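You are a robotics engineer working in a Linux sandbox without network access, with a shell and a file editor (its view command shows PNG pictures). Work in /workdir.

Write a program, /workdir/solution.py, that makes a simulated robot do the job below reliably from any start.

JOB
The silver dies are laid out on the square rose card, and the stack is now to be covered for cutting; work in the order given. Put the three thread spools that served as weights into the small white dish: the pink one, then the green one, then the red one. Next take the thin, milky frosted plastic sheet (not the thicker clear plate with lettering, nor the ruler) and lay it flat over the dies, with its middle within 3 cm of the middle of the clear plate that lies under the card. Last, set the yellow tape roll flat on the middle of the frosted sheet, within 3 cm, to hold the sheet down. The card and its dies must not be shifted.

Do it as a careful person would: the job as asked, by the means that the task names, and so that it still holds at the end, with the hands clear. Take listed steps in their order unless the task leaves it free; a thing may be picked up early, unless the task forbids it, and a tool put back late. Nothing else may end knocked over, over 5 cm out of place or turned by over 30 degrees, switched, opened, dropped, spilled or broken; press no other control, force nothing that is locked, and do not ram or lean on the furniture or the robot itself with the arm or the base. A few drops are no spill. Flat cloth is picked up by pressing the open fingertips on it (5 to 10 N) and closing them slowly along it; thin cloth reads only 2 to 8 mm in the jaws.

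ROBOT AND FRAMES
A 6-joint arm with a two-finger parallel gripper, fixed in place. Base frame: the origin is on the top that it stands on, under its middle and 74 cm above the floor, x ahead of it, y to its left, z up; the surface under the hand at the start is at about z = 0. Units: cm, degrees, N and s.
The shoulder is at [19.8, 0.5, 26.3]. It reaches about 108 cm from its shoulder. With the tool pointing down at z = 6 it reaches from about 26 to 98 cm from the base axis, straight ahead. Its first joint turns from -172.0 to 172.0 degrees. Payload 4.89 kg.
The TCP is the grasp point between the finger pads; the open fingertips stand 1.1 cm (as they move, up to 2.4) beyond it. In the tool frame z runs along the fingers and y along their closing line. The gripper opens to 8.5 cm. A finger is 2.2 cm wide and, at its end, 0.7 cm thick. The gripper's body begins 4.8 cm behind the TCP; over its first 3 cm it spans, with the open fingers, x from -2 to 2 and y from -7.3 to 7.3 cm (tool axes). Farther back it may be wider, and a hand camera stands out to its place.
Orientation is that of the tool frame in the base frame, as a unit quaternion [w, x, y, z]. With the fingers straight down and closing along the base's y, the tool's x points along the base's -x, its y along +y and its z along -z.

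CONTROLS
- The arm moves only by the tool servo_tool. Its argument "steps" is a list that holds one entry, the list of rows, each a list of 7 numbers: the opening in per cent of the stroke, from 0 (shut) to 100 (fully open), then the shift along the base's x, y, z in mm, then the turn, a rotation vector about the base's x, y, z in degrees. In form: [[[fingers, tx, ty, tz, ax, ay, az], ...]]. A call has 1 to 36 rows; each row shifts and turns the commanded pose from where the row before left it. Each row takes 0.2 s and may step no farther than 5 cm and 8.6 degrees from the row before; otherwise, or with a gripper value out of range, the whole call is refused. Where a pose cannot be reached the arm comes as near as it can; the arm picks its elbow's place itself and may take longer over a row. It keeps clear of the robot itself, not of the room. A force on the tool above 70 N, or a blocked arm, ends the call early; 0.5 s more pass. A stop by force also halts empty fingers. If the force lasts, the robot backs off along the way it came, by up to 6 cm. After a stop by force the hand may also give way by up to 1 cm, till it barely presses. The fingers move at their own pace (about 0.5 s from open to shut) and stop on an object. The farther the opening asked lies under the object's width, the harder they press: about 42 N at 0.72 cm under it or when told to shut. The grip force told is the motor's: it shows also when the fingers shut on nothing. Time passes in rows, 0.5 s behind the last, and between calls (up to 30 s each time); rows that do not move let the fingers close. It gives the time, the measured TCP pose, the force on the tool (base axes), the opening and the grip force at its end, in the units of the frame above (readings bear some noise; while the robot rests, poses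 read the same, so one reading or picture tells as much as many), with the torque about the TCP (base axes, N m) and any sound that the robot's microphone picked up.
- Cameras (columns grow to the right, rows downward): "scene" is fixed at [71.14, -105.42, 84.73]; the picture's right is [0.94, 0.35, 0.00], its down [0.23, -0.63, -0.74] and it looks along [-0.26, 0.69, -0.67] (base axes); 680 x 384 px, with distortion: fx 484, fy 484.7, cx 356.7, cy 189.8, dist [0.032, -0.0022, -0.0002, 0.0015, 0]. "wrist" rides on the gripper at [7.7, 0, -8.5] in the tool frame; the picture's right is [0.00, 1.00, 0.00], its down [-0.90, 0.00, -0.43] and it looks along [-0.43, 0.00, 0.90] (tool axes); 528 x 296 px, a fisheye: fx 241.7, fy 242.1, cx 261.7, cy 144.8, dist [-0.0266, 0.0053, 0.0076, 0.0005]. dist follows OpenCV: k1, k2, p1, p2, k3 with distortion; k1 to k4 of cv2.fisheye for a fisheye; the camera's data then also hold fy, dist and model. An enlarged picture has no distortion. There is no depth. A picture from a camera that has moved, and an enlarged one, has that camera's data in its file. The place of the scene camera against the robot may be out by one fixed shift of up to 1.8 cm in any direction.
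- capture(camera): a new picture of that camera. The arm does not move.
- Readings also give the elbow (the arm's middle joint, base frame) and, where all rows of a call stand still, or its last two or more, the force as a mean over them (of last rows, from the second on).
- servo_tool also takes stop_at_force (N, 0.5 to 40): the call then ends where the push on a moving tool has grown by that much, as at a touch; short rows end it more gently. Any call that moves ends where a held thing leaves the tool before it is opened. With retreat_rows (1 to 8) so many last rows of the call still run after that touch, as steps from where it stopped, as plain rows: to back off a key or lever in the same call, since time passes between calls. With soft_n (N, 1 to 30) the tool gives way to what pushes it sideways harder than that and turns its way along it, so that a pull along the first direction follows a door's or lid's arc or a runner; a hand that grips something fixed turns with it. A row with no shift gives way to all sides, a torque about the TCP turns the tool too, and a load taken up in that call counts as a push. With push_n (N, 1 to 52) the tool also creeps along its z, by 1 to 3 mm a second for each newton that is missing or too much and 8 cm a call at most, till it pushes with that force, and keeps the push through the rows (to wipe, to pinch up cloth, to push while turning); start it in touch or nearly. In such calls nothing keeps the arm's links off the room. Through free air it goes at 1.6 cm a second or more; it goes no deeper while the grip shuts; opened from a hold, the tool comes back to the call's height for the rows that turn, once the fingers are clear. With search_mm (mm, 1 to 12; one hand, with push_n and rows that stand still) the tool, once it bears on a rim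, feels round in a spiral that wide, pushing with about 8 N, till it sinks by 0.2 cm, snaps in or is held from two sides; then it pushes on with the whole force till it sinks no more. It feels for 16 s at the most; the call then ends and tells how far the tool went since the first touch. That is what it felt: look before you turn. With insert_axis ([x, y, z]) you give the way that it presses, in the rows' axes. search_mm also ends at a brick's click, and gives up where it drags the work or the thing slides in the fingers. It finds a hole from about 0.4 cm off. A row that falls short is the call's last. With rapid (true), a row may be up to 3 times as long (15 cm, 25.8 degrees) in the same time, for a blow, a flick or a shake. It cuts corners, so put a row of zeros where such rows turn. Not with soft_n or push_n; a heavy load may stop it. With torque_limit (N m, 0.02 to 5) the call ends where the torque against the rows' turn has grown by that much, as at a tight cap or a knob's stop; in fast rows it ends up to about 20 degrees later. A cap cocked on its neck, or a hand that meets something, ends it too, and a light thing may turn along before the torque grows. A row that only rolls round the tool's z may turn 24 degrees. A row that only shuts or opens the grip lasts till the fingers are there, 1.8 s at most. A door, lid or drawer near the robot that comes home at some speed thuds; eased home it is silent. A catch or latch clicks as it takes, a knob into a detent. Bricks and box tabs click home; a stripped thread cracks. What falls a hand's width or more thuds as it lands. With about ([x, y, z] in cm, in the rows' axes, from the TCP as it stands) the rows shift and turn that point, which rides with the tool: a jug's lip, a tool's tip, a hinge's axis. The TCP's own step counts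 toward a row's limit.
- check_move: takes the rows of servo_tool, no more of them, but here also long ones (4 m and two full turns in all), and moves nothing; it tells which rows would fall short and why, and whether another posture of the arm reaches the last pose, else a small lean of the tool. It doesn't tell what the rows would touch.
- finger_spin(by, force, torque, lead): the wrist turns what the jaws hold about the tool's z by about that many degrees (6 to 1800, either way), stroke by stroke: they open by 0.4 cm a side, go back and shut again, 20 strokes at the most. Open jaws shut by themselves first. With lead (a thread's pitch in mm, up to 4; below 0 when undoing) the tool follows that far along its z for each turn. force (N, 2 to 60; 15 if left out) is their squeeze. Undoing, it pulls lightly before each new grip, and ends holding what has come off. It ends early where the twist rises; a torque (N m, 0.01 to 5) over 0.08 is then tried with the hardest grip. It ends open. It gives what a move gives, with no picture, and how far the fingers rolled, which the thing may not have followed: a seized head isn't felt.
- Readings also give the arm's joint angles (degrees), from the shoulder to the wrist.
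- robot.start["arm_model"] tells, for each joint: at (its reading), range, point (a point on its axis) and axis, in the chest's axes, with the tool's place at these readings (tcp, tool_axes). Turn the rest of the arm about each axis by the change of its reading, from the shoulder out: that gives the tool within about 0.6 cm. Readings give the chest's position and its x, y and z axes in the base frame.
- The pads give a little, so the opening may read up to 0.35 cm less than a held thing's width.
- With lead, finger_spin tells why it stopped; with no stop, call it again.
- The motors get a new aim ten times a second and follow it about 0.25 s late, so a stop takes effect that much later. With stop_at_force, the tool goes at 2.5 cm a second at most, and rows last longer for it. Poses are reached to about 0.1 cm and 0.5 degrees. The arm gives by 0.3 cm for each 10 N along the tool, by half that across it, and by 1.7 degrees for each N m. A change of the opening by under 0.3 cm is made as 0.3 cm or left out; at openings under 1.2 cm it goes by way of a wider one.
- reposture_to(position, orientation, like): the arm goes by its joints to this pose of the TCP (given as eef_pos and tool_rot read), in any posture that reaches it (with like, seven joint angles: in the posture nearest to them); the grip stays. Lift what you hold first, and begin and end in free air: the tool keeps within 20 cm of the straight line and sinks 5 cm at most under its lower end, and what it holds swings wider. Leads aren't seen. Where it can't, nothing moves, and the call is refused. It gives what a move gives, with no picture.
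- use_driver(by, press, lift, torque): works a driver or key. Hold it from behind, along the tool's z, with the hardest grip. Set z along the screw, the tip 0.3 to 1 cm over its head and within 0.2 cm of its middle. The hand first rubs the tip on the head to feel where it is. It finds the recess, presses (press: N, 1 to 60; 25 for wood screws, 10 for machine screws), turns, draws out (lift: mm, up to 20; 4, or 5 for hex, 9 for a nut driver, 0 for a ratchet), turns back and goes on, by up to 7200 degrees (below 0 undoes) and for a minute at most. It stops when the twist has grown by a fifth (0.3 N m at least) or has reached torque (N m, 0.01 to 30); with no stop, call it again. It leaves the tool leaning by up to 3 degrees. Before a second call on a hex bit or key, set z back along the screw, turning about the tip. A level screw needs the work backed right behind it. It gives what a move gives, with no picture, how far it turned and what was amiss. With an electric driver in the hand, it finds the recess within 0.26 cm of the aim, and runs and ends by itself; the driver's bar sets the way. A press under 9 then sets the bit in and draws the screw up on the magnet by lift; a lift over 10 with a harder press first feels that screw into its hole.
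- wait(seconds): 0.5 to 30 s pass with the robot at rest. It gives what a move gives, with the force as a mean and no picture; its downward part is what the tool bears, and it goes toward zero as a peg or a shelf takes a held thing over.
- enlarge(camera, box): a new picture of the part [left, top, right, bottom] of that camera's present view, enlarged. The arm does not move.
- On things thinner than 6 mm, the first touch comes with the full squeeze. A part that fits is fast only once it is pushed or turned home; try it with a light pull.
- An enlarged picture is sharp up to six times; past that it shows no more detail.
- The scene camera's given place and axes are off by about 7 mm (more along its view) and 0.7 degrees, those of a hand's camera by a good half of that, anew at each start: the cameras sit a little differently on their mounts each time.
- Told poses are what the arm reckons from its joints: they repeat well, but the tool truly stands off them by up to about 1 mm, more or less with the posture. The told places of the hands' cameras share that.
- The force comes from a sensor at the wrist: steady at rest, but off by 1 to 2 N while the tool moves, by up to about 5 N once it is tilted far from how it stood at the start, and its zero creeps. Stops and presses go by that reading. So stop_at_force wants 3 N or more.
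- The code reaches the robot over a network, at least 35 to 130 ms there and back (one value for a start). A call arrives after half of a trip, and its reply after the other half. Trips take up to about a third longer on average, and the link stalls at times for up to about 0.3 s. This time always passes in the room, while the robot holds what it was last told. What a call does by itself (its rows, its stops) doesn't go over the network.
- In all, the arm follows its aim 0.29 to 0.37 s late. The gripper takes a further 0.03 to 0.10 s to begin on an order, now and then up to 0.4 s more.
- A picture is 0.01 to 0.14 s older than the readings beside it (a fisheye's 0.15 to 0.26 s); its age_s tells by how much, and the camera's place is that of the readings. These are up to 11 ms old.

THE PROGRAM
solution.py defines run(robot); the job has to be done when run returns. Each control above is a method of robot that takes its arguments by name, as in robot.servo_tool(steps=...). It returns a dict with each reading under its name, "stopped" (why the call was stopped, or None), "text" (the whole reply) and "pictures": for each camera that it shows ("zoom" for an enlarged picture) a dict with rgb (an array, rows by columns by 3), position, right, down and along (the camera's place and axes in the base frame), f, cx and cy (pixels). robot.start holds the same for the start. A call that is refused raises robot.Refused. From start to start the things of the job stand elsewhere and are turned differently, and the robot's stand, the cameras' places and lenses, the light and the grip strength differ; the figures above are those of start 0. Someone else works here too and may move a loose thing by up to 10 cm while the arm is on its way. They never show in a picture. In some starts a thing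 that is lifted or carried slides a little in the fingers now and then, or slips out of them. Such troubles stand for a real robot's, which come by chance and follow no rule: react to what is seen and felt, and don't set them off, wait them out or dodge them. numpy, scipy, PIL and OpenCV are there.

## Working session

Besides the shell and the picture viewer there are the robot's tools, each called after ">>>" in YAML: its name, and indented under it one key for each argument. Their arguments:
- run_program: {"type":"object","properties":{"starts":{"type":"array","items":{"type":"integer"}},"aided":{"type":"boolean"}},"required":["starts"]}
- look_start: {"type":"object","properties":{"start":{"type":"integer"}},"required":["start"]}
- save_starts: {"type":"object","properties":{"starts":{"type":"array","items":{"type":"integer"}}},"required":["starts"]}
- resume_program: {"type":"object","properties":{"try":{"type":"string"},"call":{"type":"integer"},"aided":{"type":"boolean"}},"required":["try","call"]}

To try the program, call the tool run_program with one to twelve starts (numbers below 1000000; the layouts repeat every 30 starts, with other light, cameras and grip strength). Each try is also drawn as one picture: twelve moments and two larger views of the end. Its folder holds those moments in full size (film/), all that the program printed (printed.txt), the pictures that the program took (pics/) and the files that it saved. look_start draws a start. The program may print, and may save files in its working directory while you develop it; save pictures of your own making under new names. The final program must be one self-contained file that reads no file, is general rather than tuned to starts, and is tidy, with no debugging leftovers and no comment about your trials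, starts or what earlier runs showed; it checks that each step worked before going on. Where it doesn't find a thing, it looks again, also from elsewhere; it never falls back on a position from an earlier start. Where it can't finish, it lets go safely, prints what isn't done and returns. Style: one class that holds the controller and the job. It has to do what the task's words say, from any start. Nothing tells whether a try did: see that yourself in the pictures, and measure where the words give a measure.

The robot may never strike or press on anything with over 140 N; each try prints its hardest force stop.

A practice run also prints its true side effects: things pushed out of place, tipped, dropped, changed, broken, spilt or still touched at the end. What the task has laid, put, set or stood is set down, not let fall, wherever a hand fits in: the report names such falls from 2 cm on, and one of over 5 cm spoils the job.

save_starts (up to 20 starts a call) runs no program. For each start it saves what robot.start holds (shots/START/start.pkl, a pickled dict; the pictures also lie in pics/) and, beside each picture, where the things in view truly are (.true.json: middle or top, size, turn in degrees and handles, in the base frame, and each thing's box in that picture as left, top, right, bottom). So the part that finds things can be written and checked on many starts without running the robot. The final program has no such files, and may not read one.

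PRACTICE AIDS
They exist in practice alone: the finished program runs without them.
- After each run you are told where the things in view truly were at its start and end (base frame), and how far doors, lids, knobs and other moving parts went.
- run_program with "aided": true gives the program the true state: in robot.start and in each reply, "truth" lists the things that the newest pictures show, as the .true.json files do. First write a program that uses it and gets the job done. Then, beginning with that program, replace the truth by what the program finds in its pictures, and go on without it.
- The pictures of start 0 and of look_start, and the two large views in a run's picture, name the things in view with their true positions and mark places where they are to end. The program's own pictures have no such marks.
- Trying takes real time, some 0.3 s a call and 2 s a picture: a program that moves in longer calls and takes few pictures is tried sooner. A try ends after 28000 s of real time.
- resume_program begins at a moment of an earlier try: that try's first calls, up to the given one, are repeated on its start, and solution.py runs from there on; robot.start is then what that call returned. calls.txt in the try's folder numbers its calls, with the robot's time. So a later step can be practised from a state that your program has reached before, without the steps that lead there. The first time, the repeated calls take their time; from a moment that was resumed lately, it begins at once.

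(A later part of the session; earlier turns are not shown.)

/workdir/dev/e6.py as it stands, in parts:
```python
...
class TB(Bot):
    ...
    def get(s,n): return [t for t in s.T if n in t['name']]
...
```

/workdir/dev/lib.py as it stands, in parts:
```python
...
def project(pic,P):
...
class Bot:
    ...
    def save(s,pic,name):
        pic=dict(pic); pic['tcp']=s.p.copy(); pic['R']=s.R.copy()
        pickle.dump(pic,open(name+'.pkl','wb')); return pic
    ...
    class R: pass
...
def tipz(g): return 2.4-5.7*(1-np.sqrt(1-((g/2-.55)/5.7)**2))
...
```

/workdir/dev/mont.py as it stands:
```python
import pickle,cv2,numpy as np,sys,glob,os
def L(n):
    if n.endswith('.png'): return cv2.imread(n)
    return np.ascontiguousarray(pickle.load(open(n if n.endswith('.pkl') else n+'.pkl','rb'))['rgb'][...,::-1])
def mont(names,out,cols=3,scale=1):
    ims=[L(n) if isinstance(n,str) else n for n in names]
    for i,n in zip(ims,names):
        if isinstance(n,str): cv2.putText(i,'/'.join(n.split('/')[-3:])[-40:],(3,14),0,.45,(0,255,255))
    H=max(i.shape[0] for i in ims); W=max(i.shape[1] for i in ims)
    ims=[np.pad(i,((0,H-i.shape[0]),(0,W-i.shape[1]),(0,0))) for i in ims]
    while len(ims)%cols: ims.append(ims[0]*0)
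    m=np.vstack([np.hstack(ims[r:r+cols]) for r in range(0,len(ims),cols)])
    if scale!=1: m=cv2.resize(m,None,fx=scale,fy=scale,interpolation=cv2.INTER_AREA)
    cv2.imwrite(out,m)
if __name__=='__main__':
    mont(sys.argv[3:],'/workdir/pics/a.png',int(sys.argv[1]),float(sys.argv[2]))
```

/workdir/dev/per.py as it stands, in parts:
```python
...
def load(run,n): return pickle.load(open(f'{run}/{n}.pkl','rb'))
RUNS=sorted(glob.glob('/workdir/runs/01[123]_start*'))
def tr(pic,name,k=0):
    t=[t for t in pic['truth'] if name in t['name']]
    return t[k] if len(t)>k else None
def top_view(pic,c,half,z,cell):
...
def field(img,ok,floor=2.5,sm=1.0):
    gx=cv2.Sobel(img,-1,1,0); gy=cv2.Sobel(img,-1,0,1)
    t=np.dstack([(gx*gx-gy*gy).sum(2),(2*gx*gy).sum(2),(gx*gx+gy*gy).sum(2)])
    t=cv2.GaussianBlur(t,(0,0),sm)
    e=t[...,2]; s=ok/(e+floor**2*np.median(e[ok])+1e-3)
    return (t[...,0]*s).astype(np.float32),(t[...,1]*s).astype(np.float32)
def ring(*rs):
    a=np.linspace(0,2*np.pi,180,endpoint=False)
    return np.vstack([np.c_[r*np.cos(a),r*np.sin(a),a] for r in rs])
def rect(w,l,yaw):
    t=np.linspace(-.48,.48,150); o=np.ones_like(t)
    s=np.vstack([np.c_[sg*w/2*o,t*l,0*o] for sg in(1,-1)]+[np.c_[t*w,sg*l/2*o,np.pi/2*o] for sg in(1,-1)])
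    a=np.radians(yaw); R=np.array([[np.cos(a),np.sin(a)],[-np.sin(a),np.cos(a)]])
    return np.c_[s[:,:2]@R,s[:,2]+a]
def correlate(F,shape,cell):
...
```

View /workdir/pics/a.png

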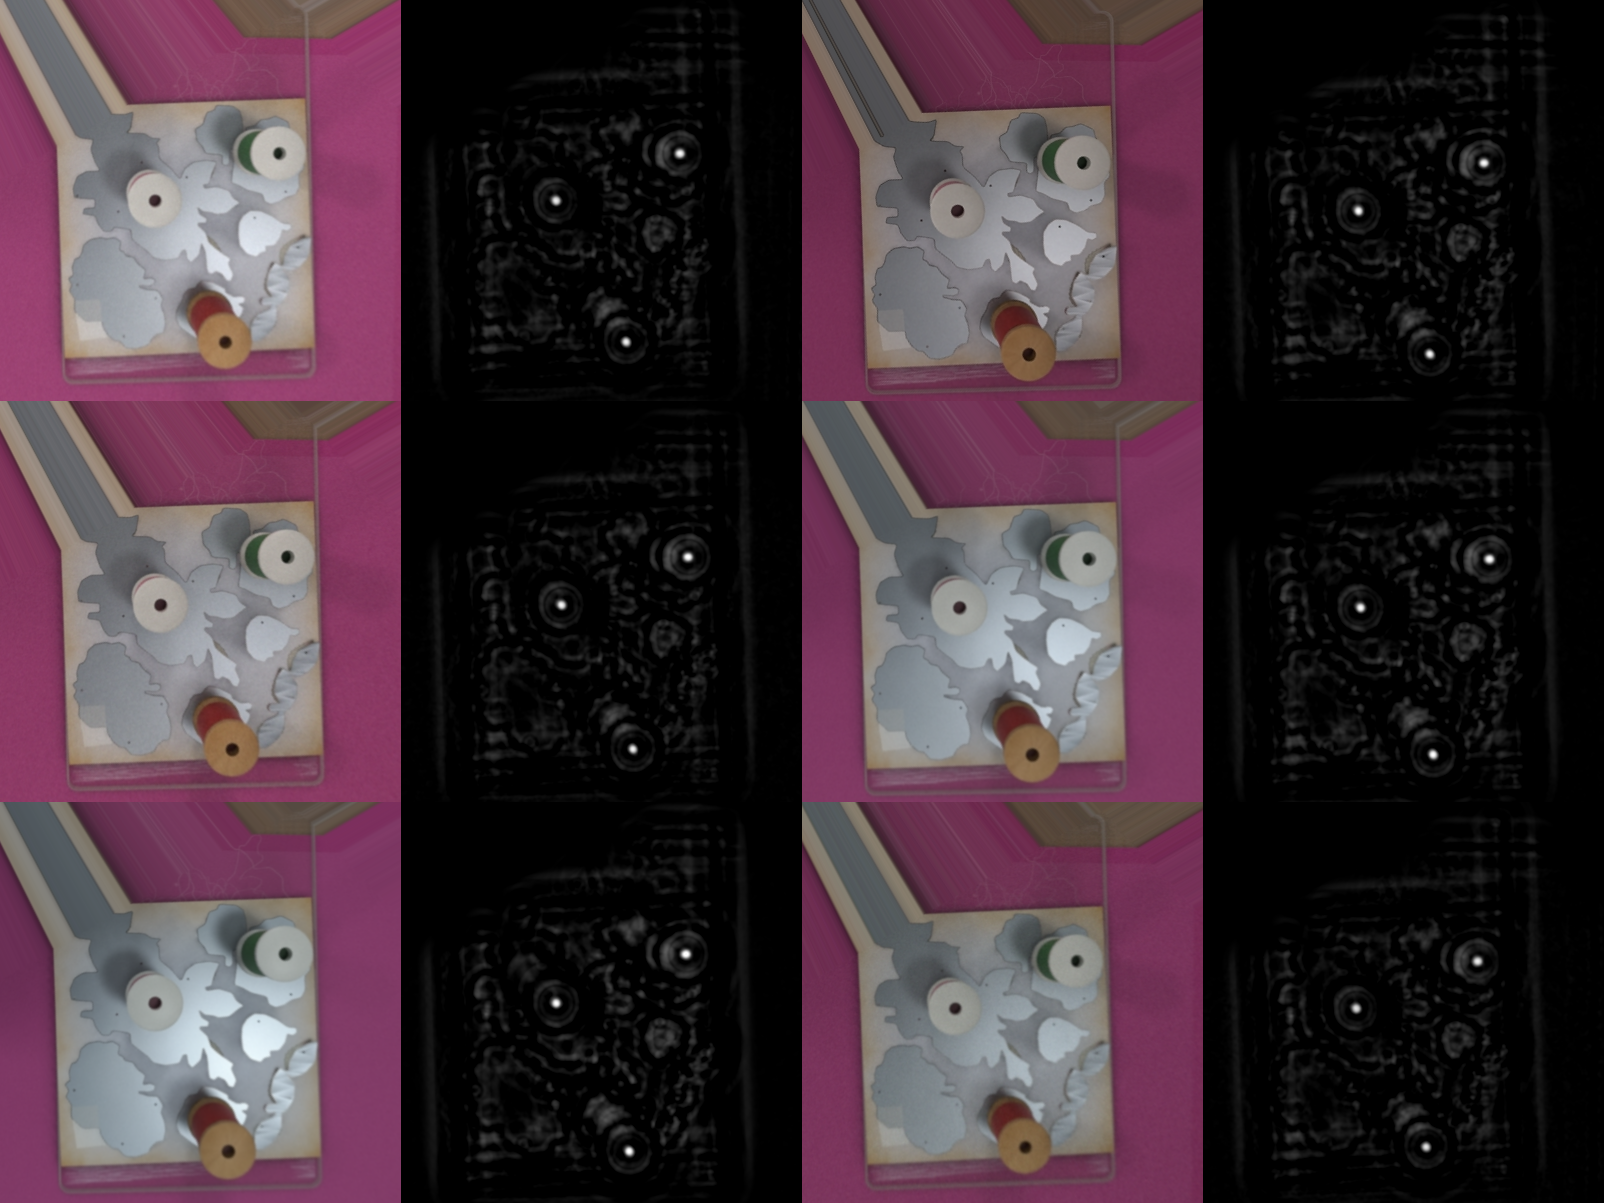

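```bash
cd /workdir/dev && cat >> per.py <<'E'
def peaks(pic,shapes,c,reach,z,cell,count=1,apart=2,floor=2.5):
    size=max(np.abs(s[:,:2]).max() for s in shapes)
    img,ok,P=top_view(pic,c,reach+size+4*cell,z,cell)
    if ok.sum()<100: return []
    F=field(img,ok,floor); S=np.array([correlate(F,s,cell) for s in shapes]); sc=S.max(0); which=S.argmax(0)
    sc[np.linalg.norm(P[...,:2]-c[:2],axis=2)>reach]=0
    out=[]
    for k in range(count):
        i=np.unravel_index(sc.argmax(),sc.shape); d=np.linalg.norm(P-P[i],axis=2)
        if sc[i]<=0: break
        w=np.clip(S[which[i]]-.7*sc[i],0,None)*(d<5*cell)
        out.append((float(sc[i]),(P*w[...,None]).sum((0,1))/w.sum(),int(which[i]))); sc[d<apart]=0
    return out
def corrected(pic,x):
    A=np.array([pic['right'],pic['down'],pic['along']],float); B=Rot.from_rotvec(x[3:6]).as_matrix()@A
    return dict(pic,position=pic['position']+x[:3]@A,right=B[0],down=B[1],along=B[2])
E
python3 - <<'E'
from per import *
SP=[ring(1.4,.33)]
E=[]
for run in RUNS:
    pics=[load(run,n) for n in('v0','v1','v2','sp0')]; s=np.array(tr(pics[0],'stack')['top'])
    T=np.array([tr(pics[0],'spool',k)['centre'] for k in range(3)]); T[:,2]=5
    obs=[]
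    for pic in pics:
        for k in range(3):
            r=peaks(pic,SP,T[k],1.2,5.0,.03)
            if r and r[0][0]>.6: obs.append((pic,k,project(pic,r[0][1])))
    def f(x):
        r=[(project(corrected(p,x),np.r_[x[6+2*k:8+2*k],5.0])-uv)/p['f']*np.linalg.norm(T[k]-p['position'])/.03 for p,k,uv in obs]
        return np.r_[np.ravel(r),x[:3]/.4,x[3:6]/np.radians(.4)]
    r=least_squares(f,np.r_[np.zeros(6),T[:,:2].ravel()],x_scale='jac'); x=r.x
    e=[]
    for k in range(3):
        p=corrected(load(run,f'sp{k}'),x); q=peaks(p,SP,T[k],1.2,5.0,.03)[0]; e.append(p['R'].T@(q[1]-T[k]))
    e=np.array(e); E.append(e)
    print(run[-8:],len(obs),x[:3],np.degrees(x[3:6]),'rms mm %.2f'%(np.std(r.fun[:-6])*.3),'x',e[:,0],'y',e[:,1])
    np.save(run+'/cal.npy',x[:6])
E=np.array(E); print(E.mean(0),E.std(0))
E
```

```text
1_start1 9 [ 0.1  0.2 -0.6] [-0.29  0.07  0.26] rms mm 0.08 x [0.17 0.07 0.17] y [-0.03 -0.06 -0.08]
_start27 10 [-0.27 -0.02 -0.49] [-0.22  0.05 -0.05] rms mm 0.03 x [-0.07 -0.06 -0.09] y [-0.07 -0.22 -0.18]
1_start3 10 [-0.13  0.03 -0.35] [ 0.44 -0.16 -0.14] rms mm 0.18 x [0.18 0.13 0.14] y [ 0.09 -0.02  0.1 ]
1_start4 10 [-0.41 -0.3  -0.62] [0.19 0.02 0.06] rms mm 0.13 x [-0.13 -0.2  -0.12] y [0.08 0.07 0.11]
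_start10 10 [-0.05  0.3  -1.2 ] [-0.26 -0.09  0.23] rms mm 0.09 x [0.13 0.12 0.1 ] y [0.1  0.01 0.07]
_start11 9 [-0.39 -0.02 -0.57] [ 0.06 -0.58 -0.09] rms mm 0.23 x [0.07 0.07 0.14] y [-0.07 -0.22 -0.19]
_start12 10 [ 0.19  0.04 -0.35] [-0.44  0.19  0.68] rms mm 0.12 x [-0.02  0.02  0.07] y [ 0.09 -0.14 -0.03]
_start13 10 [0.27 0.4  0.13] [-0.37 -0.55 -0.06] rms mm 0.10 x [-0.   -0.06 -0.05] y [0.17 0.15 0.18]
2_start2 10 [-0.02  0.31 -0.63] [ 0.09 -0.5  -0.2 ] rms mm 0.10 x [0.09 0.1  0.05] y [-0.12 -0.27 -0.3 ]
2_start5 9 [-0.28 -0.22 -0.25] [-0.4  -0.57  0.05] rms mm 0.17 x [0.06 0.08 0.04] y [-0.05 -0.11 -0.09]
2_start6 10 [-0.18  0.19  0.07] [ 0.39 -0.3   0.13] rms mm 0.12 x [-0.11 -0.15 -0.2 ] y [ 0.08 -0.22 -0.21]
2_start7 10 [-0.68  0.02 -0.38] [-0.33  0.03  0.23] rms mm 0.09 x [-0.08 -0.09 -0.13] y [ 0.05 -0.09 -0.04]
2_start8 10 [-0.02 -0.08  0.16] [-0.26 -0.03  0.03] rms mm 0.09 x [0.14 0.05 0.07] y [-0.01 -0.03 -0.18]
2_start9 9 [-0.22  0.75  0.49] [-0.43 -0.77  0.8 ] rms mm 0.31 x [-0.07 -0.11 -0.13] y [-0.11 -0.31 -0.25]
_start14 10 [-0.1   0.24 -0.88] [ 0.57 -0.14 -0.5 ] rms mm 0.20 x [ 0.01 -0.05  0.01] y [ 0.11  0.11 -0.06]
_start15 10 [-0.16  0.31 -1.3 ] [-0.16 -0.06  0.68] rms mm 0.26 x [0.1  0.04 0.04] y [ 0.07  0.07 -0.01]
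_start16 10 [-0.91 -0.08 -0.04] [ 0.23 -0.39 -0.57] rms mm 0.13 x [0.05 0.   0.06] y [ 0.07 -0.07  0.07]
_start17 9 [-0.22  0.03  0.13] [ 0.33 -0.35 -0.17] rms mm 0.14 x [ 0.07 -0.1  -0.01] y [-0.16 -0.37 -0.31]
_start18 9 [-0.12  0.14 -0.57] [-0.6   0.08  0.19] rms mm 0.13 x [ 0.07 -0.02  0.03] y [ 0.13 -0.05  0.17]
_start19 9 [0.07 0.02 0.49] [0.05 0.06 0.23] rms mm 0.05 x [ 0.07 -0.01  0.03] y [-0.   -0.12 -0.07]
_start20 9 [ 0.33  0.48 -0.54] [-0.15 -0.05  0.21] rms mm 0.07 x [-0.07 -0.07 -0.08] y [-0.07 -0.16 -0.13]
_start21 9 [-0.38  0.13 -0.21] [-0.04 -0.88 -0.02] rms mm 0.27 x [0.06 0.03 0.05] y [-0.03 -0.14 -0.13]
_start22 10 [-0.13  0.26 -0.52] [-0.32  0.15 -0.14] rms mm 0.07 x [0.01 0.14 0.04] y [-0.16 -0.18 -0.16]
_start23 9 [-0.51  0.22 -0.33] [-0.04 -0.36 -0.33] rms mm 0.10 x [-0.11 -0.15 -0.2 ] y [-0.05 -0.23 -0.17]
_start24 10 [0.14 0.03 0.74] [ 0.13 -0.35  0.03] rms mm 0.07 x [-0.11 -0.17 -0.22] y [-0.03 -0.22 -0.25]
_start25 11 [-0.28  0.14 -0.32] [-0.65 -0.12 -0.19] rms mm 0.16 x [-0.02 -0.09 -0.03] y [0.2  0.07 0.16]
[[ 0.02  0.01 -0.  ]
 [-0.02 -0.11  0.  ]
 [-0.01 -0.08 -0.  ]] [[0.09 0.1  0.  ]
 [0.1  0.13 0.01]
 [0.11 0.14 0.  ]]
```

```bash
cd /workdir/dev && python3 - <<'E'
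from per import *
SP=[ring(1.4,.33)]
E=[]
for run in RUNS:
    x=np.load(run+'/cal.npy'); e=[]
    for k in range(3):
        p=corrected(load(run,f'dish{k}'),x); R=p['R']; t=p['tcp']
        # express the camera in a frame in which the spool top is level
        T=tr(p,'spool',k); 
        if T['tilt']>1: continue
        q=peaks(p,SP,np.array(T['centre']),1.2,T['foot_top_z'][1],.03)[0]; e.append(np.r_[R.T@(q[1]-t),q[0]])
    e=np.array(e); print(run[-8:],e[:,1],e[:,0],e[:,3]); E+=list(e[:,1])
print(np.mean(E),np.std(E))
E
```

```text
1_start1 [-0.1  -0.05 -0.14] [0.17 0.17 0.2 ] [0.43 0.5  0.5 ]
_start27 [-0.05 -0.07 -0.  ] [-0.17 -0.07 -0.13] [0.54 0.59 0.6 ]
1_start3 [0.09 0.16 0.07] [ 0.   -0.21 -0.02] [0.51 0.55 0.59]
1_start4 [-0.02 -0.04  0.03] [-0.1  -0.19 -0.2 ] [0.49 0.57 0.58]
_start10 [0.07 0.08 0.02] [0.04 0.11 0.15] [0.38 0.47 0.52]
_start11 [-0.26 -0.17 -0.27] [ 0.01  0.04 -0.02] [0.52 0.57 0.64]
_start12 [0.19 0.18 0.14] [ 0.03 -0.08 -0.03] [0.38 0.38 0.44]
_start13 [0.1  0.11 0.06] [-0.12 -0.28 -0.01] [0.44 0.49 0.5 ]
2_start2 [-0.14 -0.08 -0.22] [0.15 0.14 0.03] [0.48 0.53 0.55]
2_start5 [-0.09 -0.01 -0.08] [-0.04 -0.15 -0.22] [0.51 0.55 0.61]
2_start6 [ 0.01 -0.05  0.03] [-0.35 -0.43 -0.32] [0.54 0.6  0.57]
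2_start7 [-0.05 -0.06  0.05] [-0.01 -0.13 -0.23] [0.43 0.49 0.48]
2_start8 [-0.02 -0.   -0.07] [-0.06 -0.12 -0.1 ] [0.53 0.59 0.53]
2_start9 [-0.22 -0.18 -0.22] [-0.13 -0.13 -0.31] [0.5  0.52 0.61]
_start14 [0.08 0.03 0.07] [-0.1  -0.17 -0.1 ] [0.5  0.58 0.55]
_start15 [-0.01 -0.01 -0.08] [-0.11 -0.33 -0.09] [0.38 0.43 0.47]
_start16 [ 0.03 -0.01 -0.05] [-0.04 -0.2  -0.02] [0.52 0.59 0.57]
_start17 [-0.1  -0.01 -0.12] [-0.18 -0.22 -0.19] [0.48 0.52 0.62]
_start18 [0.16 0.13 0.15] [-0.07 -0.29 -0.04] [0.52 0.53 0.54]
_start19 [-0.02  0.02 -0.04] [ 0.05  0.   -0.06] [0.47 0.49 0.53]
_start20 [-0.09 -0.06 -0.1 ] [-0.05 -0.1  -0.13] [0.51 0.61 0.61]
_start21 [-0.11 -0.03 -0.14] [ 0.06 -0.07 -0.21] [0.46 0.56 0.46]
_start22 [-0.15 -0.1  -0.19] [-0.02 -0.1  -0.09] [0.54 0.6  0.6 ]
_start23 [-0.13 -0.14 -0.07] [-0.18 -0.25 -0.26] [0.49 0.49 0.56]
_start24 [-0.09 -0.15 -0.07] [-0.22 -0.26 -0.26] [0.5  0.56 0.59]
_start25 [0.12 0.05] [-0.29 -0.38] [0.39 0.53]
-0.031756899117882126 0.10596442047111895
```

```bash
cd /workdir/dev && cat >> per.py <<'E'
def in_frame(pic,o,R):
    return dict(pic,position=R.T@(np.array(pic['position'])-o),**{k:R.T@np.array(pic[k]) for k in('right','down','along')})
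E
python3 - <<'E'
from per import *
from lib import tipz
from mont import mont
ims=[]
for run in RUNS[::2]:
    x=np.load(run+'/cal.npy')
    p=corrected(load(run,'sp0'),x); R=p['R'][:,[1,2,0]]; q=in_frame(p,p['tcp'],R)
    img,ok,P=top_view(q,[0,1],4,1.1,.02); img=np.clip(img[100:330,:,::-1]*1.6,0,255).astype(np.uint8).copy(); g=p['gap']
    for y in(-g/2,g/2): cv2.circle(img,(int(200+y/.02),int(100+(tipz(g)-1)/.02)),1,(0,0,255),-1)
    ims.append(img)
mont(ims[:12],'/workdir/pics/a.png',4)
E
```

```text
(no output)
```

View /workdir/pics/a.png

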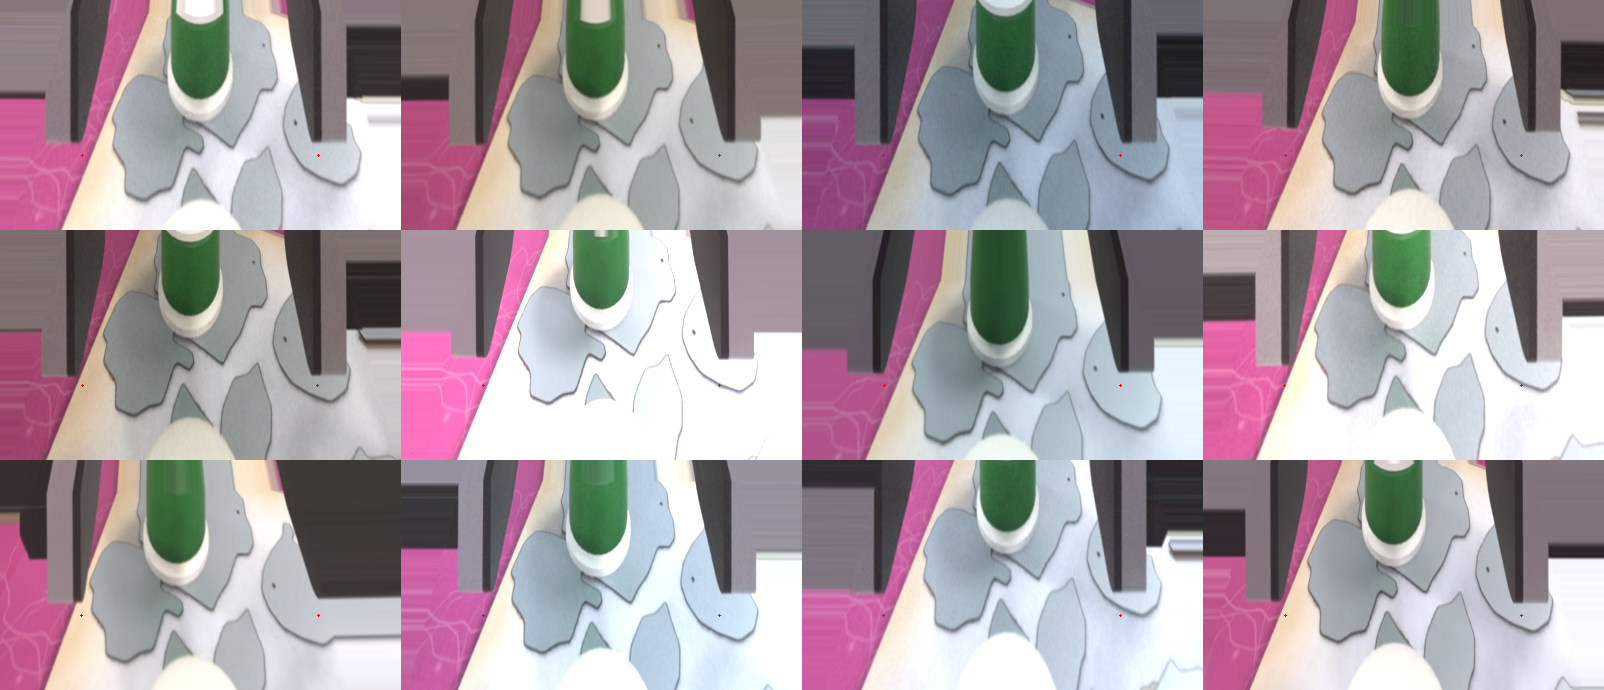

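```bash
cd /workdir/dev && python3 - <<'E'
from per import *
from lib import tipz
from mont import mont
def finger(s):
    t=np.linspace(-1.6,-.05,60); w=np.linspace(.03,.67,40)
    return np.vstack([np.c_[s*y+0*t,t,0*t] for y in(0,.2,.7)]+[np.c_[s*w,0*w,0*w+np.pi/2]]*2)
ims=[];A=[]
for run in RUNS:
    x=np.load(run+'/cal.npy'); o=[]
    for n in('v0','v1','v2'):
        p=corrected(load(run,n),x); R=p['R'][:,[1,2,0]]; q=in_frame(p,p['tcp'],R); g=p['gap']
        r=[peaks(q,[finger(s)],np.array([s*g/2,.8]),1.0,1.1,.025,floor=2)[0] for s in(-1,1)]
        o.append(np.r_[(r[0][1]+r[1][1])[:2]/2,(r[1][1]-r[0][1])[:2]-[g,0],r[0][0],r[1][0]])
    print(run[-8:],*o); A+=o
    img,ok,P=top_view(q,[0,0],6,1.1,.03); img=np.clip(img[100:300,:,::-1]*1.6,0,255).astype(np.uint8).copy()
    for s,rr in zip((-1,1),r):
        for u in finger(s)[::6]: cv2.circle(img,(int(round(200+(rr[1][0]+u[0])/.03)),int(round(100+(rr[1][1]+u[1])/.03))),0,(0,0,255),-1)
    ims.append(img)
print(np.median(A,0),np.std(A,0))
mont(ims[:8],'/workdir/pics/a.png',4)
E
```

```text
1_start1 [-0.04  0.78 -0.11  0.01  0.64  0.69] [ 0.06  0.72 -0.22 -0.01  0.62  0.72] [-0.17  0.51 -0.39  0.01  0.66  0.71]
_start27 [-0.05  0.69 -0.16 -0.09  0.86  0.74] [-0.1   0.77 -0.08 -0.08  0.79  0.8 ] [-0.05  0.92  0.04 -0.08  0.78  0.78]
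1_start3 [ 0.1   0.66  0.2  -0.06  0.69  0.61] [ 0.1   0.45 -0.01 -0.07  0.79  0.71] [ 0.02  0.37 -0.09 -0.01  0.77  0.81]
1_start4 [-0.03  0.48 -0.29 -0.02  0.76  0.72] [-0.11  0.54 -0.23 -0.06  0.75  0.72] [-0.08  0.68 -0.04 -0.03  0.83  0.78]
_start10 [ 0.06  0.75 -0.15 -0.03  0.56  0.57] [ 0.06  0.58 -0.28 -0.07  0.65  0.72] [-0.05  0.49 -0.37 -0.04  0.7   0.67]
_start11 [-0.23  0.72  0.07 -0.13  0.72  0.72] [-0.12  0.68 -0.   -0.11  0.72  0.75] [-0.25  0.5  -0.19 -0.14  0.71  0.72]
_start12 [ 0.2   0.53 -0.28  0.13  0.59  0.74] [ 0.13  0.35 -0.45  0.12  0.59  0.72] [-0.02  0.39 -0.44  0.12  0.69  0.67]
_start13 [ 0.17  0.51 -0.31  0.13  0.5   0.53] [ 0.12  0.44 -0.38  0.11  0.58  0.72] [ 0.01  0.36 -0.45  0.13  0.63  0.7 ]
2_start2 [-0.12  0.92  0.06 -0.07  0.63  0.62] [ 0.    0.86  0.03 -0.09  0.8   0.74] [ 0.04  0.66 -0.16 -0.08  0.75  0.82]
2_start5 [-0.05  0.71  0.09  0.02  0.85  0.8 ] [0.06 0.66 0.02 0.   0.76 0.77] [-0.12  0.52 -0.18  0.    0.69  0.71]
2_start6 [-0.01  0.4  -0.14  0.04  0.79  0.72] [-0.13  0.39 -0.16  0.08  0.82  0.82] [-0.22  0.53 -0.03  0.08  0.72  0.89]
2_start7 [-0.01  0.42 -0.41  0.06  0.57  0.7 ] [-0.11  0.46 -0.39  0.    0.57  0.69] [-0.09  0.55 -0.27  0.03  0.72  0.65]
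2_start8 [ 0.    0.65 -0.01 -0.03  0.85  0.84] [ 0.06  0.54 -0.14 -0.02  0.69  0.82] [ 0.04  0.4  -0.29 -0.01  0.68  0.79]
2_start9 [-0.21  0.44 -0.26  0.13  0.59  0.6 ] [-0.1   0.52 -0.14  0.14  0.59  0.76] [-0.04  0.26 -0.39  0.11  0.69  0.8 ]
_start14 [ 0.07  0.54 -0.04 -0.1   0.6   0.5 ] [-0.07  0.43 -0.11 -0.14  0.81  0.71] [-0.15  0.57 -0.   -0.15  0.76  0.81]
_start15 [-0.07  0.55 -0.11 -0.06  0.65  0.66] [ 0.02  0.41 -0.23 -0.05  0.61  0.71] [-0.15  0.42 -0.19 -0.04  0.61  0.7 ]
_start16 [-0.    0.66  0.06 -0.09  0.76  0.66] [-0.05  0.57 -0.14 -0.17  0.85  0.61] [-0.13  0.55 -0.14 -0.13  0.86  0.72]
_start17 [-0.1   0.73  0.27 -0.02  0.63  0.77] [ 0.01  0.61  0.08 -0.03  0.56  0.73] [-0.17  0.47 -0.04 -0.02  0.81  0.75]
_start18 [ 0.13  0.48 -0.31  0.04  0.68  0.63] [ 0.1   0.34 -0.42  0.06  0.75  0.74] [-0.01  0.6  -0.19  0.08  0.63  0.64]
_start19 [ 0.01  0.73 -0.07 -0.02  0.73  0.71] [ 0.03  0.74 -0.05 -0.02  0.63  0.72] [ 0.04  0.54 -0.28 -0.02  0.69  0.69]
_start20 [-0.11  0.68 -0.2  -0.05  0.65  0.72] [-0.06  0.79 -0.11 -0.07  0.64  0.7 ] [-0.02  0.51 -0.35 -0.05  0.67  0.71]
_start21 [-0.07  0.51 -0.08  0.01  0.75  0.72] [-0.02  0.47 -0.12 -0.03  0.84  0.77] [-0.2   0.52 -0.14 -0.03  0.65  0.69]
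_start22 [-0.07  0.84 -0.01  0.04  0.76  0.73] [-0.03  0.9  -0.    0.01  0.75  0.75] [ 0.07  0.73 -0.17 -0.01  0.76  0.81]
_start23 [-0.13  0.4  -0.22 -0.01  0.6   0.53] [-0.13  0.55 -0.06  0.03  0.52  0.71] [ 0.07  0.48 -0.13  0.    0.7   0.72]
_start24 [-0.08  0.52 -0.19 -0.02  0.64  0.72] [-0.15  0.62 -0.07 -0.    0.65  0.75] [-0.04  0.71  0.05 -0.03  0.62  0.83]
_start25 [ 0.06  0.37 -0.38 -0.02  0.75  0.68] [-0.04  0.3  -0.43 -0.03  0.76  0.75] [-0.1   0.43 -0.34 -0.03  0.73  0.76]
[-0.04  0.54 -0.14 -0.02  0.69  0.72] [0.1  0.15 0.16 0.07 0.09 0.07]
```

View /workdir/pics/a.png

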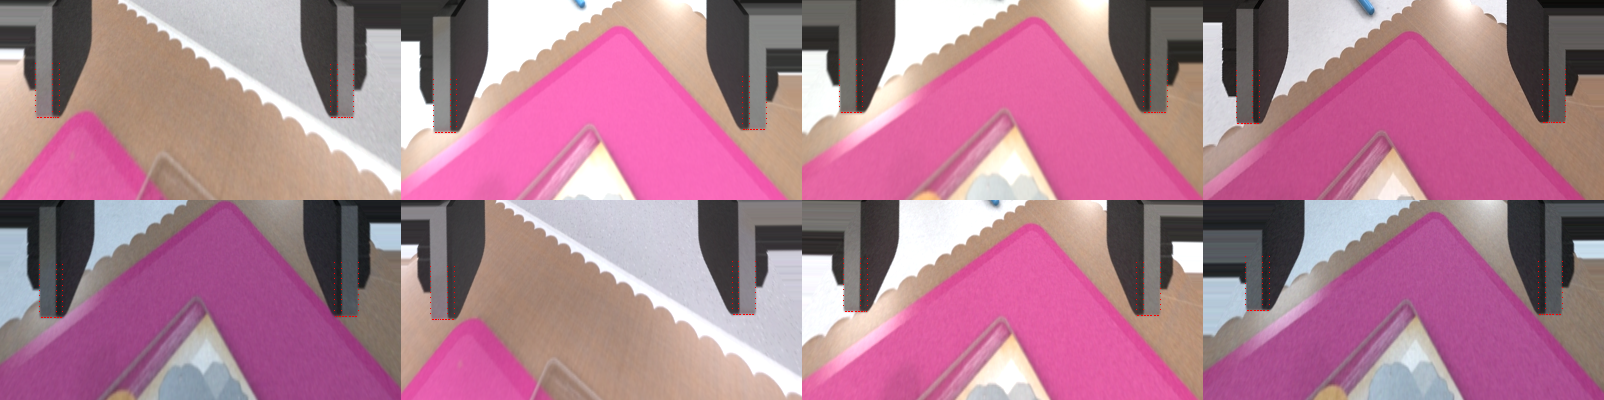

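```bash
cd /workdir/dev && python3 - <<'E'
from per import *
np.set_printoptions(precision=3)
for run in RUNS[:3]:
    for n in('v0','v1','v2','sp0','sp1','dish0','sheet','tape0'):
        p=load(run,n); q=in_frame(p,p['tcp'],p['R']); print(run[-8:],n,q['position'],q['along'],q['right'],p.get('age_s'))
print(p.keys())
import json
print(open('/workdir/shots/1/pics/000_wrist.json').read())
s=pickle.load(open('/workdir/shots/1/start.pkl','rb')); print(s['eef_pos'],s['tool_rot'],{k:v for k,v in s['pictures']['wrist'].items() if k!='rgb'})
E
```

```text
1_start1 v0 [ 7.834  0.027 -8.379] [-0.431 -0.002  0.902] [-0.     1.     0.002] 0.246
1_start1 v1 [ 7.734  0.118 -8.372] [-0.428 -0.     0.904] [-0.001  1.    -0.   ] 0.242
1_start1 v2 [ 7.651 -0.116 -8.367] [-0.433 -0.     0.902] [0.    1.    0.001] 0.251
1_start1 sp0 [ 7.806 -0.008 -8.364] [-0.429 -0.002  0.903] [-0.003  1.     0.001] 0.252
1_start1 sp1 [ 7.795 -0.047 -8.393] [-0.43  -0.     0.903] [-0.001  1.    -0.   ] 0.248
1_start1 dish0 [ 7.798 -0.033 -8.379] [-0.43  -0.001  0.903] [-0.001  1.     0.   ] 0.25
1_start1 sheet [ 7.767  0.004 -8.375] [-0.429 -0.001  0.903] [-0.     1.     0.001] 0.225
1_start1 tape0 [ 7.573  0.004 -8.362] [-0.43   0.     0.903] [ 0.     1.    -0.001] 0.25
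_start27 v0 [ 7.627 -0.035 -8.375] [-0.431  0.     0.902] [0.001 1.    0.   ] 0.199
_start27 v1 [ 7.664 -0.083 -8.424] [-0.429 -0.001  0.903] [0.    1.    0.001] 0.217
_start27 v2 [ 7.766 -0.056 -8.395] [-0.43   0.001  0.903] [ 0.001  1.    -0.001] 0.21
_start27 sp0 [ 7.565 -0.003 -8.428] [-0.431 -0.001  0.903] [-0.     1.     0.001] 0.198
_start27 sp1 [ 7.605 -0.004 -8.382] [-0.431 -0.002  0.902] [-0.001  1.     0.001] 0.206
_start27 dish0 [ 7.634 -0.018 -8.425] [-0.431 -0.001  0.902] [-0.     1.     0.001] 0.214
_start27 sheet [ 7.647 -0.015 -8.405] [-0.431 -0.001  0.902] [0.001 1.    0.002] 0.198
_start27 tape0 [ 7.717  0.015 -8.395] [-0.429  0.002  0.904] [ 0.002  1.    -0.001] 0.229
1_start3 v0 [ 7.76   0.074 -8.4  ] [-0.43   0.003  0.903] [ 0.001  1.    -0.003] 0.235
1_start3 v1 [ 7.639  0.097 -8.401] [-0.433  0.001  0.901] [-0.001  1.    -0.001] 0.242
1_start3 v2 [ 7.578  0.014 -8.387] [-0.434 -0.     0.901] [0.001 1.    0.001] 0.237
1_start3 sp0 [ 7.783  0.04  -8.322] [-0.43   0.002  0.903] [-0.002  1.    -0.003] 0.238
1_start3 sp1 [ 7.764  0.048 -8.369] [-0.429  0.002  0.903] [-0.     1.    -0.003] 0.23
1_start3 dish0 [ 7.738  0.025 -8.406] [-0.43   0.004  0.903] [ 0.002  1.    -0.004] 0.228
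1_start3 sheet [ 7.753  0.1   -8.399] [-0.429  0.001  0.903] [ 0.001  1.    -0.001] 0.244
1_start3 tape0 [ 7.566 -0.07  -8.366] [-0.431 -0.002  0.902] [0.    1.    0.002] 0.236
dict_keys(['position', 'right', 'down', 'along', 'f', 'cx', 'cy', 'age_s', 'rgb', 'truth', 'gap', 'tcp', 'R'])
{"position": [18.89, -34.77, 38.9], "right": [-0.0001, 1.0, -0.0], "down": [0.9033, 0.0001, 0.429], "along": [0.429, 0.0, -0.9033], "f": 241.7, "cx": 261.7, "cy": 144.8, "fy": 242.1, "dist": [-0.0266, 0.0053, 0.0076, 0.0005], "model": "fisheye", "age_s": 0.246}
[26.68, -34.77, 30.52] [0.0, 0.0, 1.0, 0.001] {'position': array([ 18.89, -34.77,  38.9 ]), 'right': array([-0.,  1., -0.]), 'down': array([0.903, 0.   , 0.429]), 'along': array([ 0.429,  0.   , -0.903]), 'f': 241.7, 'cx': 261.7, 'cy': 144.8, 'fy': 242.1, 'dist': array([-0.027,  0.005,  0.008,  0.001]), 'model': 'fisheye', 'age_s': 0.246}
```

```bash
cd /workdir/dev && cat >> per.py <<'E'
def finger(s):
    t=np.linspace(-1.6,-.05,60); w=np.linspace(.03,.67,40)
    return np.vstack([np.c_[s*y+0*t,t,0*t] for y in(0,.2,.7)]+[np.c_[s*w,0*w,0*w+np.pi/2]]*2)
def axes(p): return np.array([p['right'],p['down'],p['along']],float)
def finger_mount(p,TIP=.7,X=1.1,W=0):
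    R=p['R'][:,[1,2,0]]; q=in_frame(p,p['tcp'],R); g=p['gap']
    r=[peaks(q,[finger(s)],np.array([s*g/2,.7]),1.2,X,.025,floor=2)[0] for s in(-1,1)]
    a,b=r[0][1],r[1][1]; k=(g+W)/np.linalg.norm(b-a)
    cam=np.array([0,TIP,X])+k*(q['position']-(a+b)/2)
    return axes(q)@cam,(a+b)/2,np.linalg.norm(b-a)-g,min(r[0][0],r[1][0]),np.degrees(np.arctan2((b-a)[1],(b-a)[0]))
def mounted(p,m): return dict(p,position=p['tcp']+m@axes(p))
E
python3 - <<'E'
from per import *
A=[];M=[]
for run in RUNS:
    o=[finger_mount(load(run,n)) for n in('v0','v1','v2')]
    A.append(np.mean([np.r_[a[1][:2],a[2],a[4]] for a in o],0)); m=np.array([a[0] for a in o]); M.append(m.std(0))
print(np.mean(A,0),np.std(A,0),np.mean(M,0))
SP=[ring(1.4,.33)]
for TIP,W in((.7,0),):
  E=[];H=[]
  for run in RUNS:
    m=finger_mount(load(run,'v1'),TIP,1.1,W)[0]; e=[]
    for n,k in(('sp0',0),('sp1',1),('sp2',2),('v0',0),('v1',0),('v2',0)):
        p=mounted(load(run,n),m); T=np.array(tr(p,'spool',k)['centre']); T[2]=5
        q=peaks(p,SP,T,1.2,5.0,.03)[0]; e.append((p['R'].T@(q[1]-T))[:2])
    E.append(e)
    for k in range(3):
        p=mounted(load(run,f'dish{k}'),m);T=tr(p,'spool',k)
        if T['tilt']<1: H.append((p['R'].T@(peaks(p,SP,np.array(T['centre']),1.2,T['foot_top_z'][1],.03)[0][1]-p['tcp']))[:2])
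  print(np.mean(E,0),np.std(E,0),np.mean(H,0),np.std(H,0))
E
```

```text
[ 0.08  0.86 -0.17 -0.11] [0.26 0.4  0.42 0.53] [0.   0.   0.02]
[[ 0.07  0.02]
 [ 0.03 -0.08]
 [ 0.05 -0.06]
 [ 0.08 -0.01]
 [ 0.1   0.02]
 [ 0.1  -0.  ]] [[0.05 0.06]
 [0.06 0.11]
 [0.07 0.11]
 [0.08 0.13]
 [0.05 0.09]
 [0.07 0.09]] [-0.06 -0.  ] [0.07 0.02]
```

```bash
cd /workdir/dev && python3 - <<'E'
from per import *
SP=[ring(1.4,.33)]
np.set_printoptions(precision=3)
D=[]
for run in RUNS:
    m=finger_mount(load(run,'v1'))[0]
    for n in('sp0','sp1','sp2','v0','v1','v2'):
        p=mounted(load(run,n),m)
        for k in range(3):
            if n[0]=='s' and int(n[2])!=k: continue
            T=np.array(tr(p,'spool',k)['centre']); T[2]=5
            q=peaks(p,SP,T,1.2,5.0,.03)
            if q and q[0][0]>.6: D.append((p['R'].T@(q[0][1]-T),p['R'].T@(T-p['position'])))
e=np.array([d[0] for d in D]); r=np.array([d[1] for d in D])
# error = dx - dz*rx/rz
A=np.vstack([np.c_[np.ones(len(r)),-r[:,0]/r[:,2]],np.c_[np.zeros(len(r)),-r[:,1]/r[:,2]]]); y=np.r_[e[:,0],e[:,1]]
print(np.linalg.lstsq(A,y,rcond=None)[0],len(r))
E
```

```text
[ 0.111 -0.128] 301
```

```bash
cd /workdir/dev && sed -i 's/TIP=.7,X=1.1/TIP=.85,X=1.0/' per.py && python3 - <<'E'
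from per import *
for run in RUNS: np.save(run+'/m.npy',finger_mount(load(run,'v1'))[0])
def prof(n,name,z,rs,cell):
    out=[]
    for run in RUNS[::3]:
        p=mounted(load(run,n),np.load(run+'/m.npy')); T=np.array(tr(p,name)['centre'])
        img,ok,P=top_view(p,T,rs[-1]+.5,z,cell); F=field(img,ok); d=P[...,:2]-T[:2]; a=np.arctan2(d[...,1],d[...,0]); r=np.linalg.norm(d,axis=2)
        s=F[0]*np.cos(2*a)+F[1]*np.sin(2*a)
        out.append([s[np.abs(r-x)<cell].mean() for x in rs])
    print(n); print(np.round(rs,2)); print(np.round(np.mean(out,0),2))
prof('dishend','dish',3.7,np.arange(4.6,5.9,.1),.04)
prof('tape0','washi',1.5,np.arange(1.3,2.7,.1),.04)
for n,name,z,sh,cell,reach in(('dish0','dish',3.7,ring(5.4,5.15),.08,8),('dish2','dish',3.7,ring(5.4,5.15),.08,8),('dishend','dish',3.7,ring(5.4,5.15),.08,8),('tape0','washi',1.5,ring(2.42,1.6),.06,10),('end','washi',2.25,ring(2.42,1.6),.06,10)):
    E=[]
    for run in RUNS:
        p=mounted(load(run,n),np.load(run+'/m.npy')); T=np.array(tr(p,name)['centre'])
        if run.endswith('19') and n=='end': continue
        q=peaks(p,[sh],T,reach,z,cell,2,2); E.append(np.r_[(p['R'].T@(q[0][1]-np.r_[T[:2],z]))[:2],q[0][0],q[1][0]])
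    print(n,'mean',np.mean(E,0),'std',np.std(E,0),'min',np.min(E,0),'max',np.max(E,0))
E
```

```text
dishend
[4.6 4.7 4.8 4.9 5.  5.1 5.2 5.3 5.4 5.5 5.6 5.7 5.8 5.9]
[0.15 0.2  0.26 0.27 0.3  0.35 0.47 0.56 0.58 0.53 0.34 0.13 0.06 0.02]
tape0
[1.3 1.4 1.5 1.6 1.7 1.8 1.9 2.  2.1 2.2 2.3 2.4 2.5 2.6]
[ 0.18  0.36  0.77  0.88  0.56  0.14  0.01 -0.    0.    0.05  0.3   0.66  0.69  0.44]
dish0 mean [0.19 0.02 0.55 0.18] std [0.1  0.1  0.04 0.03] min [-0.02 -0.13  0.44  0.14] max [0.55 0.3  0.62 0.24]
dish2 mean [0.22 0.02 0.62 0.16] std [0.11 0.09 0.02 0.02] min [ 0.04 -0.17  0.57  0.13] max [0.55 0.29 0.66 0.19]
dishend mean [ 0.18 -0.05  0.68  0.24] std [0.11 0.1  0.04 0.02] min [ 0.   -0.35  0.62  0.21] max [0.43 0.17 0.85 0.3 ]
tape0 mean [ 0.03 -0.04  0.95  0.17] std [0.07 0.1  0.02 0.02] min [-0.09 -0.26  0.9   0.13] max [0.19 0.16 0.98 0.22]
end mean [-0.01 -0.01  0.97  0.32] std [0.07 0.09 0.01 0.05] min [-0.15 -0.21  0.94  0.22] max [0.14 0.21 0.98 0.4 ]
```

```bash
cd /workdir/dev && cat >> per.py <<'E'
def find_rect(p,c,reach,z,w=15.5,l=22.9,floor=2.5,count=1):
    ang=np.arange(0,180,2.)
    q=peaks(p,[rect(w,l,a) for a in ang],np.array(c),reach,z,.2,count,1,floor)
    out=[]
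    for s,c,i in q:
        fine=ang[i]+np.arange(-1.5,1.6,.5)
        s2,c2,j=peaks(p,[rect(w,l,a) for a in fine],c,.6,z,.08,1,1,floor)[0]
        out.append((s2,c2,fine[j],s))
    return out
E
python3 - <<'E'
from per import *
import time
E=[]
for z in(3.3,):
  for run in RUNS:
    p=mounted(load(run,'dish0'),np.load(run+'/m.npy')); T=np.array(tr(p,'dish')['centre'])
    rs=np.arange(5.2,5.8,.05); q=peaks(p,[ring(r,r-.28) for r in rs],T,1,z,.05)[0]; E.append(np.r_[(p['R'].T@(q[1]-np.r_[T[:2],z]))[:2],q[0],rs[q[2]]])
  print(np.mean(E,0),np.std(E,0))
for n,name,z in(('v0','stack',.45),('v2','stack',.45),('sheet','shim',.05),('laid','shim',.75),('end','shim',.75)):
    E=[];t=time.time()
    for run in RUNS[::2]:
        p=mounted(load(run,n),np.load(run+'/m.npy')); T=tr(p,name); c=np.array(T.get('centre') or T['top'])
        q=find_rect(p,c,8,z,count=2); E.append(np.r_[(q[0][1]-c)[:2],(q[0][2]-T['yaw']+90)%180-90,q[0][0],q[0][3],q[1][0],q[1][3]])
    print(n,time.time()-t); print(np.array(E))
E
```

```text
[-0.08  0.03  0.53  5.63] [0.07 0.1  0.04 0.04]
v0 11.324928045272827
[[ -3.76   2.44  88.5    0.48   0.49   0.41   0.44]
 [ -3.75   2.13 -90.     0.47   0.49   0.43   0.45]
 [ -3.62   2.33  89.     0.47   0.49   0.4    0.44]
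 [ -3.61   2.41  88.5    0.48   0.5    0.4    0.45]
 [ -3.67   1.99  89.     0.47   0.49   0.45   0.46]
 [ -3.75   2.26  89.5    0.47   0.48   0.45   0.44]
 [ -3.68   2.29  89.     0.48   0.48   0.44   0.44]
 [ -3.77   1.99 -90.     0.48   0.49   0.55   0.45]
 [ -3.67   1.96  89.5    0.48   0.5    0.57   0.45]
 [ -3.6    2.26  89.5    0.49   0.5    0.58   0.45]
 [ -3.81   2.13  88.     0.48   0.49   0.48   0.43]
 [ -3.48   2.18  89.     0.5    0.5    0.44   0.45]
 [ -3.66   2.16  89.     0.46   0.48   0.42   0.42]]
v2 11.086142539978027
[[  0.24   5.83  -1.     0.49   0.49   0.45   0.49]
 [  0.15   5.94   0.5    0.71   0.63   0.64   0.5 ]
 [  0.01   5.87  -0.5    0.67   0.67   0.62   0.53]
 [  0.04   5.77   0.     0.68   0.67   0.65   0.55]
 [  0.12   5.83   0.     0.68   0.63   0.64   0.5 ]
 [  0.04   5.7    1.     0.73   0.65   0.69   0.51]
 [ -0.03   5.87   0.     0.76   0.68   0.66   0.52]
 [  0.2    5.78   0.5    0.69   0.64   0.62   0.51]
 [  0.17   5.85   0.5    0.73   0.64   0.67   0.51]
 [ -0.04   1.85   0.5    0.48   0.49   0.5    0.49]
 [  3.48  -1.67 -89.5    0.38   0.49   0.46   0.49]
 [ -0.09   5.81   0.5    0.76   0.68   0.71   0.53]
 [  0.16   5.87   0.5    0.7    0.63   0.64   0.51]]
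sheet 9.524908542633057
[[-0.2   0.25  0.    0.67  0.67  0.32  0.36]
 [-0.19 -0.1   0.5   0.7   0.67  0.45  0.39]
 [ 0.06  0.26  0.    0.64  0.65  0.3   0.36]
 [-0.14  0.05  0.    0.65  0.64  0.33  0.36]
 [-0.07 -0.08  0.5   0.69  0.68  0.31  0.38]
 [-0.27  0.01  0.5   0.73  0.67  0.34  0.37]
 [ 0.01  0.15  0.5   0.74  0.7   0.53  0.38]
 [-0.2  -0.2   0.    0.67  0.67  0.45  0.39]
 [-0.1  -0.13  0.5   0.74  0.7   0.64  0.4 ]
 [-0.02  0.03  0.5   0.72  0.69  0.49  0.4 ]
 [-0.22 -0.18  0.    0.56  0.64  0.34  0.36]
 [ 0.17  0.08  1.    0.75  0.69  0.66  0.38]
 [ 0.02 -0.06  0.5   0.69  0.66  0.48  0.39]]
laid 9.358055353164673
[[-0.06  0.26 -0.5   0.67  0.62  0.43  0.46]
 [-0.15 -0.08  0.    0.68  0.63  0.67  0.49]
 [ 0.01  0.2   0.    0.77  0.65  0.57  0.54]
 [-0.11  0.1  -0.5   0.73  0.64  0.52  0.53]
 [-0.05 -0.2   0.5   0.68  0.63  0.68  0.53]
 [-0.11  0.08  0.5   0.66  0.6   0.49  0.48]
 [-0.03  0.07  0.    0.75  0.61  0.57  0.53]
 [-0.12 -0.19 -0.5   0.67  0.62  0.47  0.48]
 [ 0.06 -0.06  0.    0.67  0.63  0.5   0.51]
 [ 0.07 -0.08  0.    0.68  0.64  0.49  0.49]
 [-0.26 -0.14 -0.5   0.66  0.62  0.66  0.53]
 [ 0.19  0.03  0.    0.7   0.63  0.49  0.48]
 [ 0.05 -0.06 -0.5   0.66  0.6   0.47  0.46]]
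end 9.079383373260498
[[-0.01 -0.07  0.    0.82  0.66  0.45  0.53]
 [-0.03  0.11  0.    0.8   0.63  0.58  0.49]
 [-0.08  0.02  0.5   0.76  0.55  0.65  0.54]
 [-0.04  0.   -0.5   0.87  0.67  0.69  0.6 ]
 [-0.   -0.03  0.5   0.82  0.65  0.55  0.5 ]
 [ 0.02 -0.04  0.5   0.85  0.62  0.6   0.54]
 [-0.11 -0.01  0.5   0.85  0.56  0.73  0.53]
 [ 0.03 -0.01 -0.5   0.81  0.65  0.52  0.54]
 [ 0.21  0.1   0.    0.68  0.59  0.51  0.48]
 [ 0.06  0.09  0.    0.84  0.65  0.54  0.54]
 [ 0.14  0.17  0.    0.75  0.67  0.59  0.51]
 [-0.09 -0.25  0.    0.84  0.64  0.62  0.51]
 [ 0.05  0.01  0.    0.85  0.64  0.56  0.47]]
```

```bash
cd /workdir/dev && python3 - <<'E'
from per import *
from mont import mont
ims=[]
for n,run,name,z in(('v0',RUNS[0],'stack',.45),('v2',RUNS[9],'stack',.45),('v1',RUNS[15],'stack',.45),('sheet',RUNS[20],'shim',.05)):
    p=mounted(load(run,n),np.load(run+'/m.npy')); T=tr(p,name); c=np.array(T.get('centre') or T['top'])
    img,ok,P=top_view(p,c,16,z,.08); g=np.log(img.mean(2)+10); k=cv2.getStructuringElement(cv2.MORPH_ELLIPSE,(7,7))
    th=cv2.morphologyEx(g,cv2.MORPH_TOPHAT,k); bh=cv2.morphologyEx(g,cv2.MORPH_BLACKHAT,k)
    ims.append(np.vstack([img[...,::-1],np.clip(np.dstack([bh,th,th])*1500,0,255)]).astype(np.uint8))
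mont(ims,'/workdir/pics/a.png',4)
E
```

```text
(no output)
```

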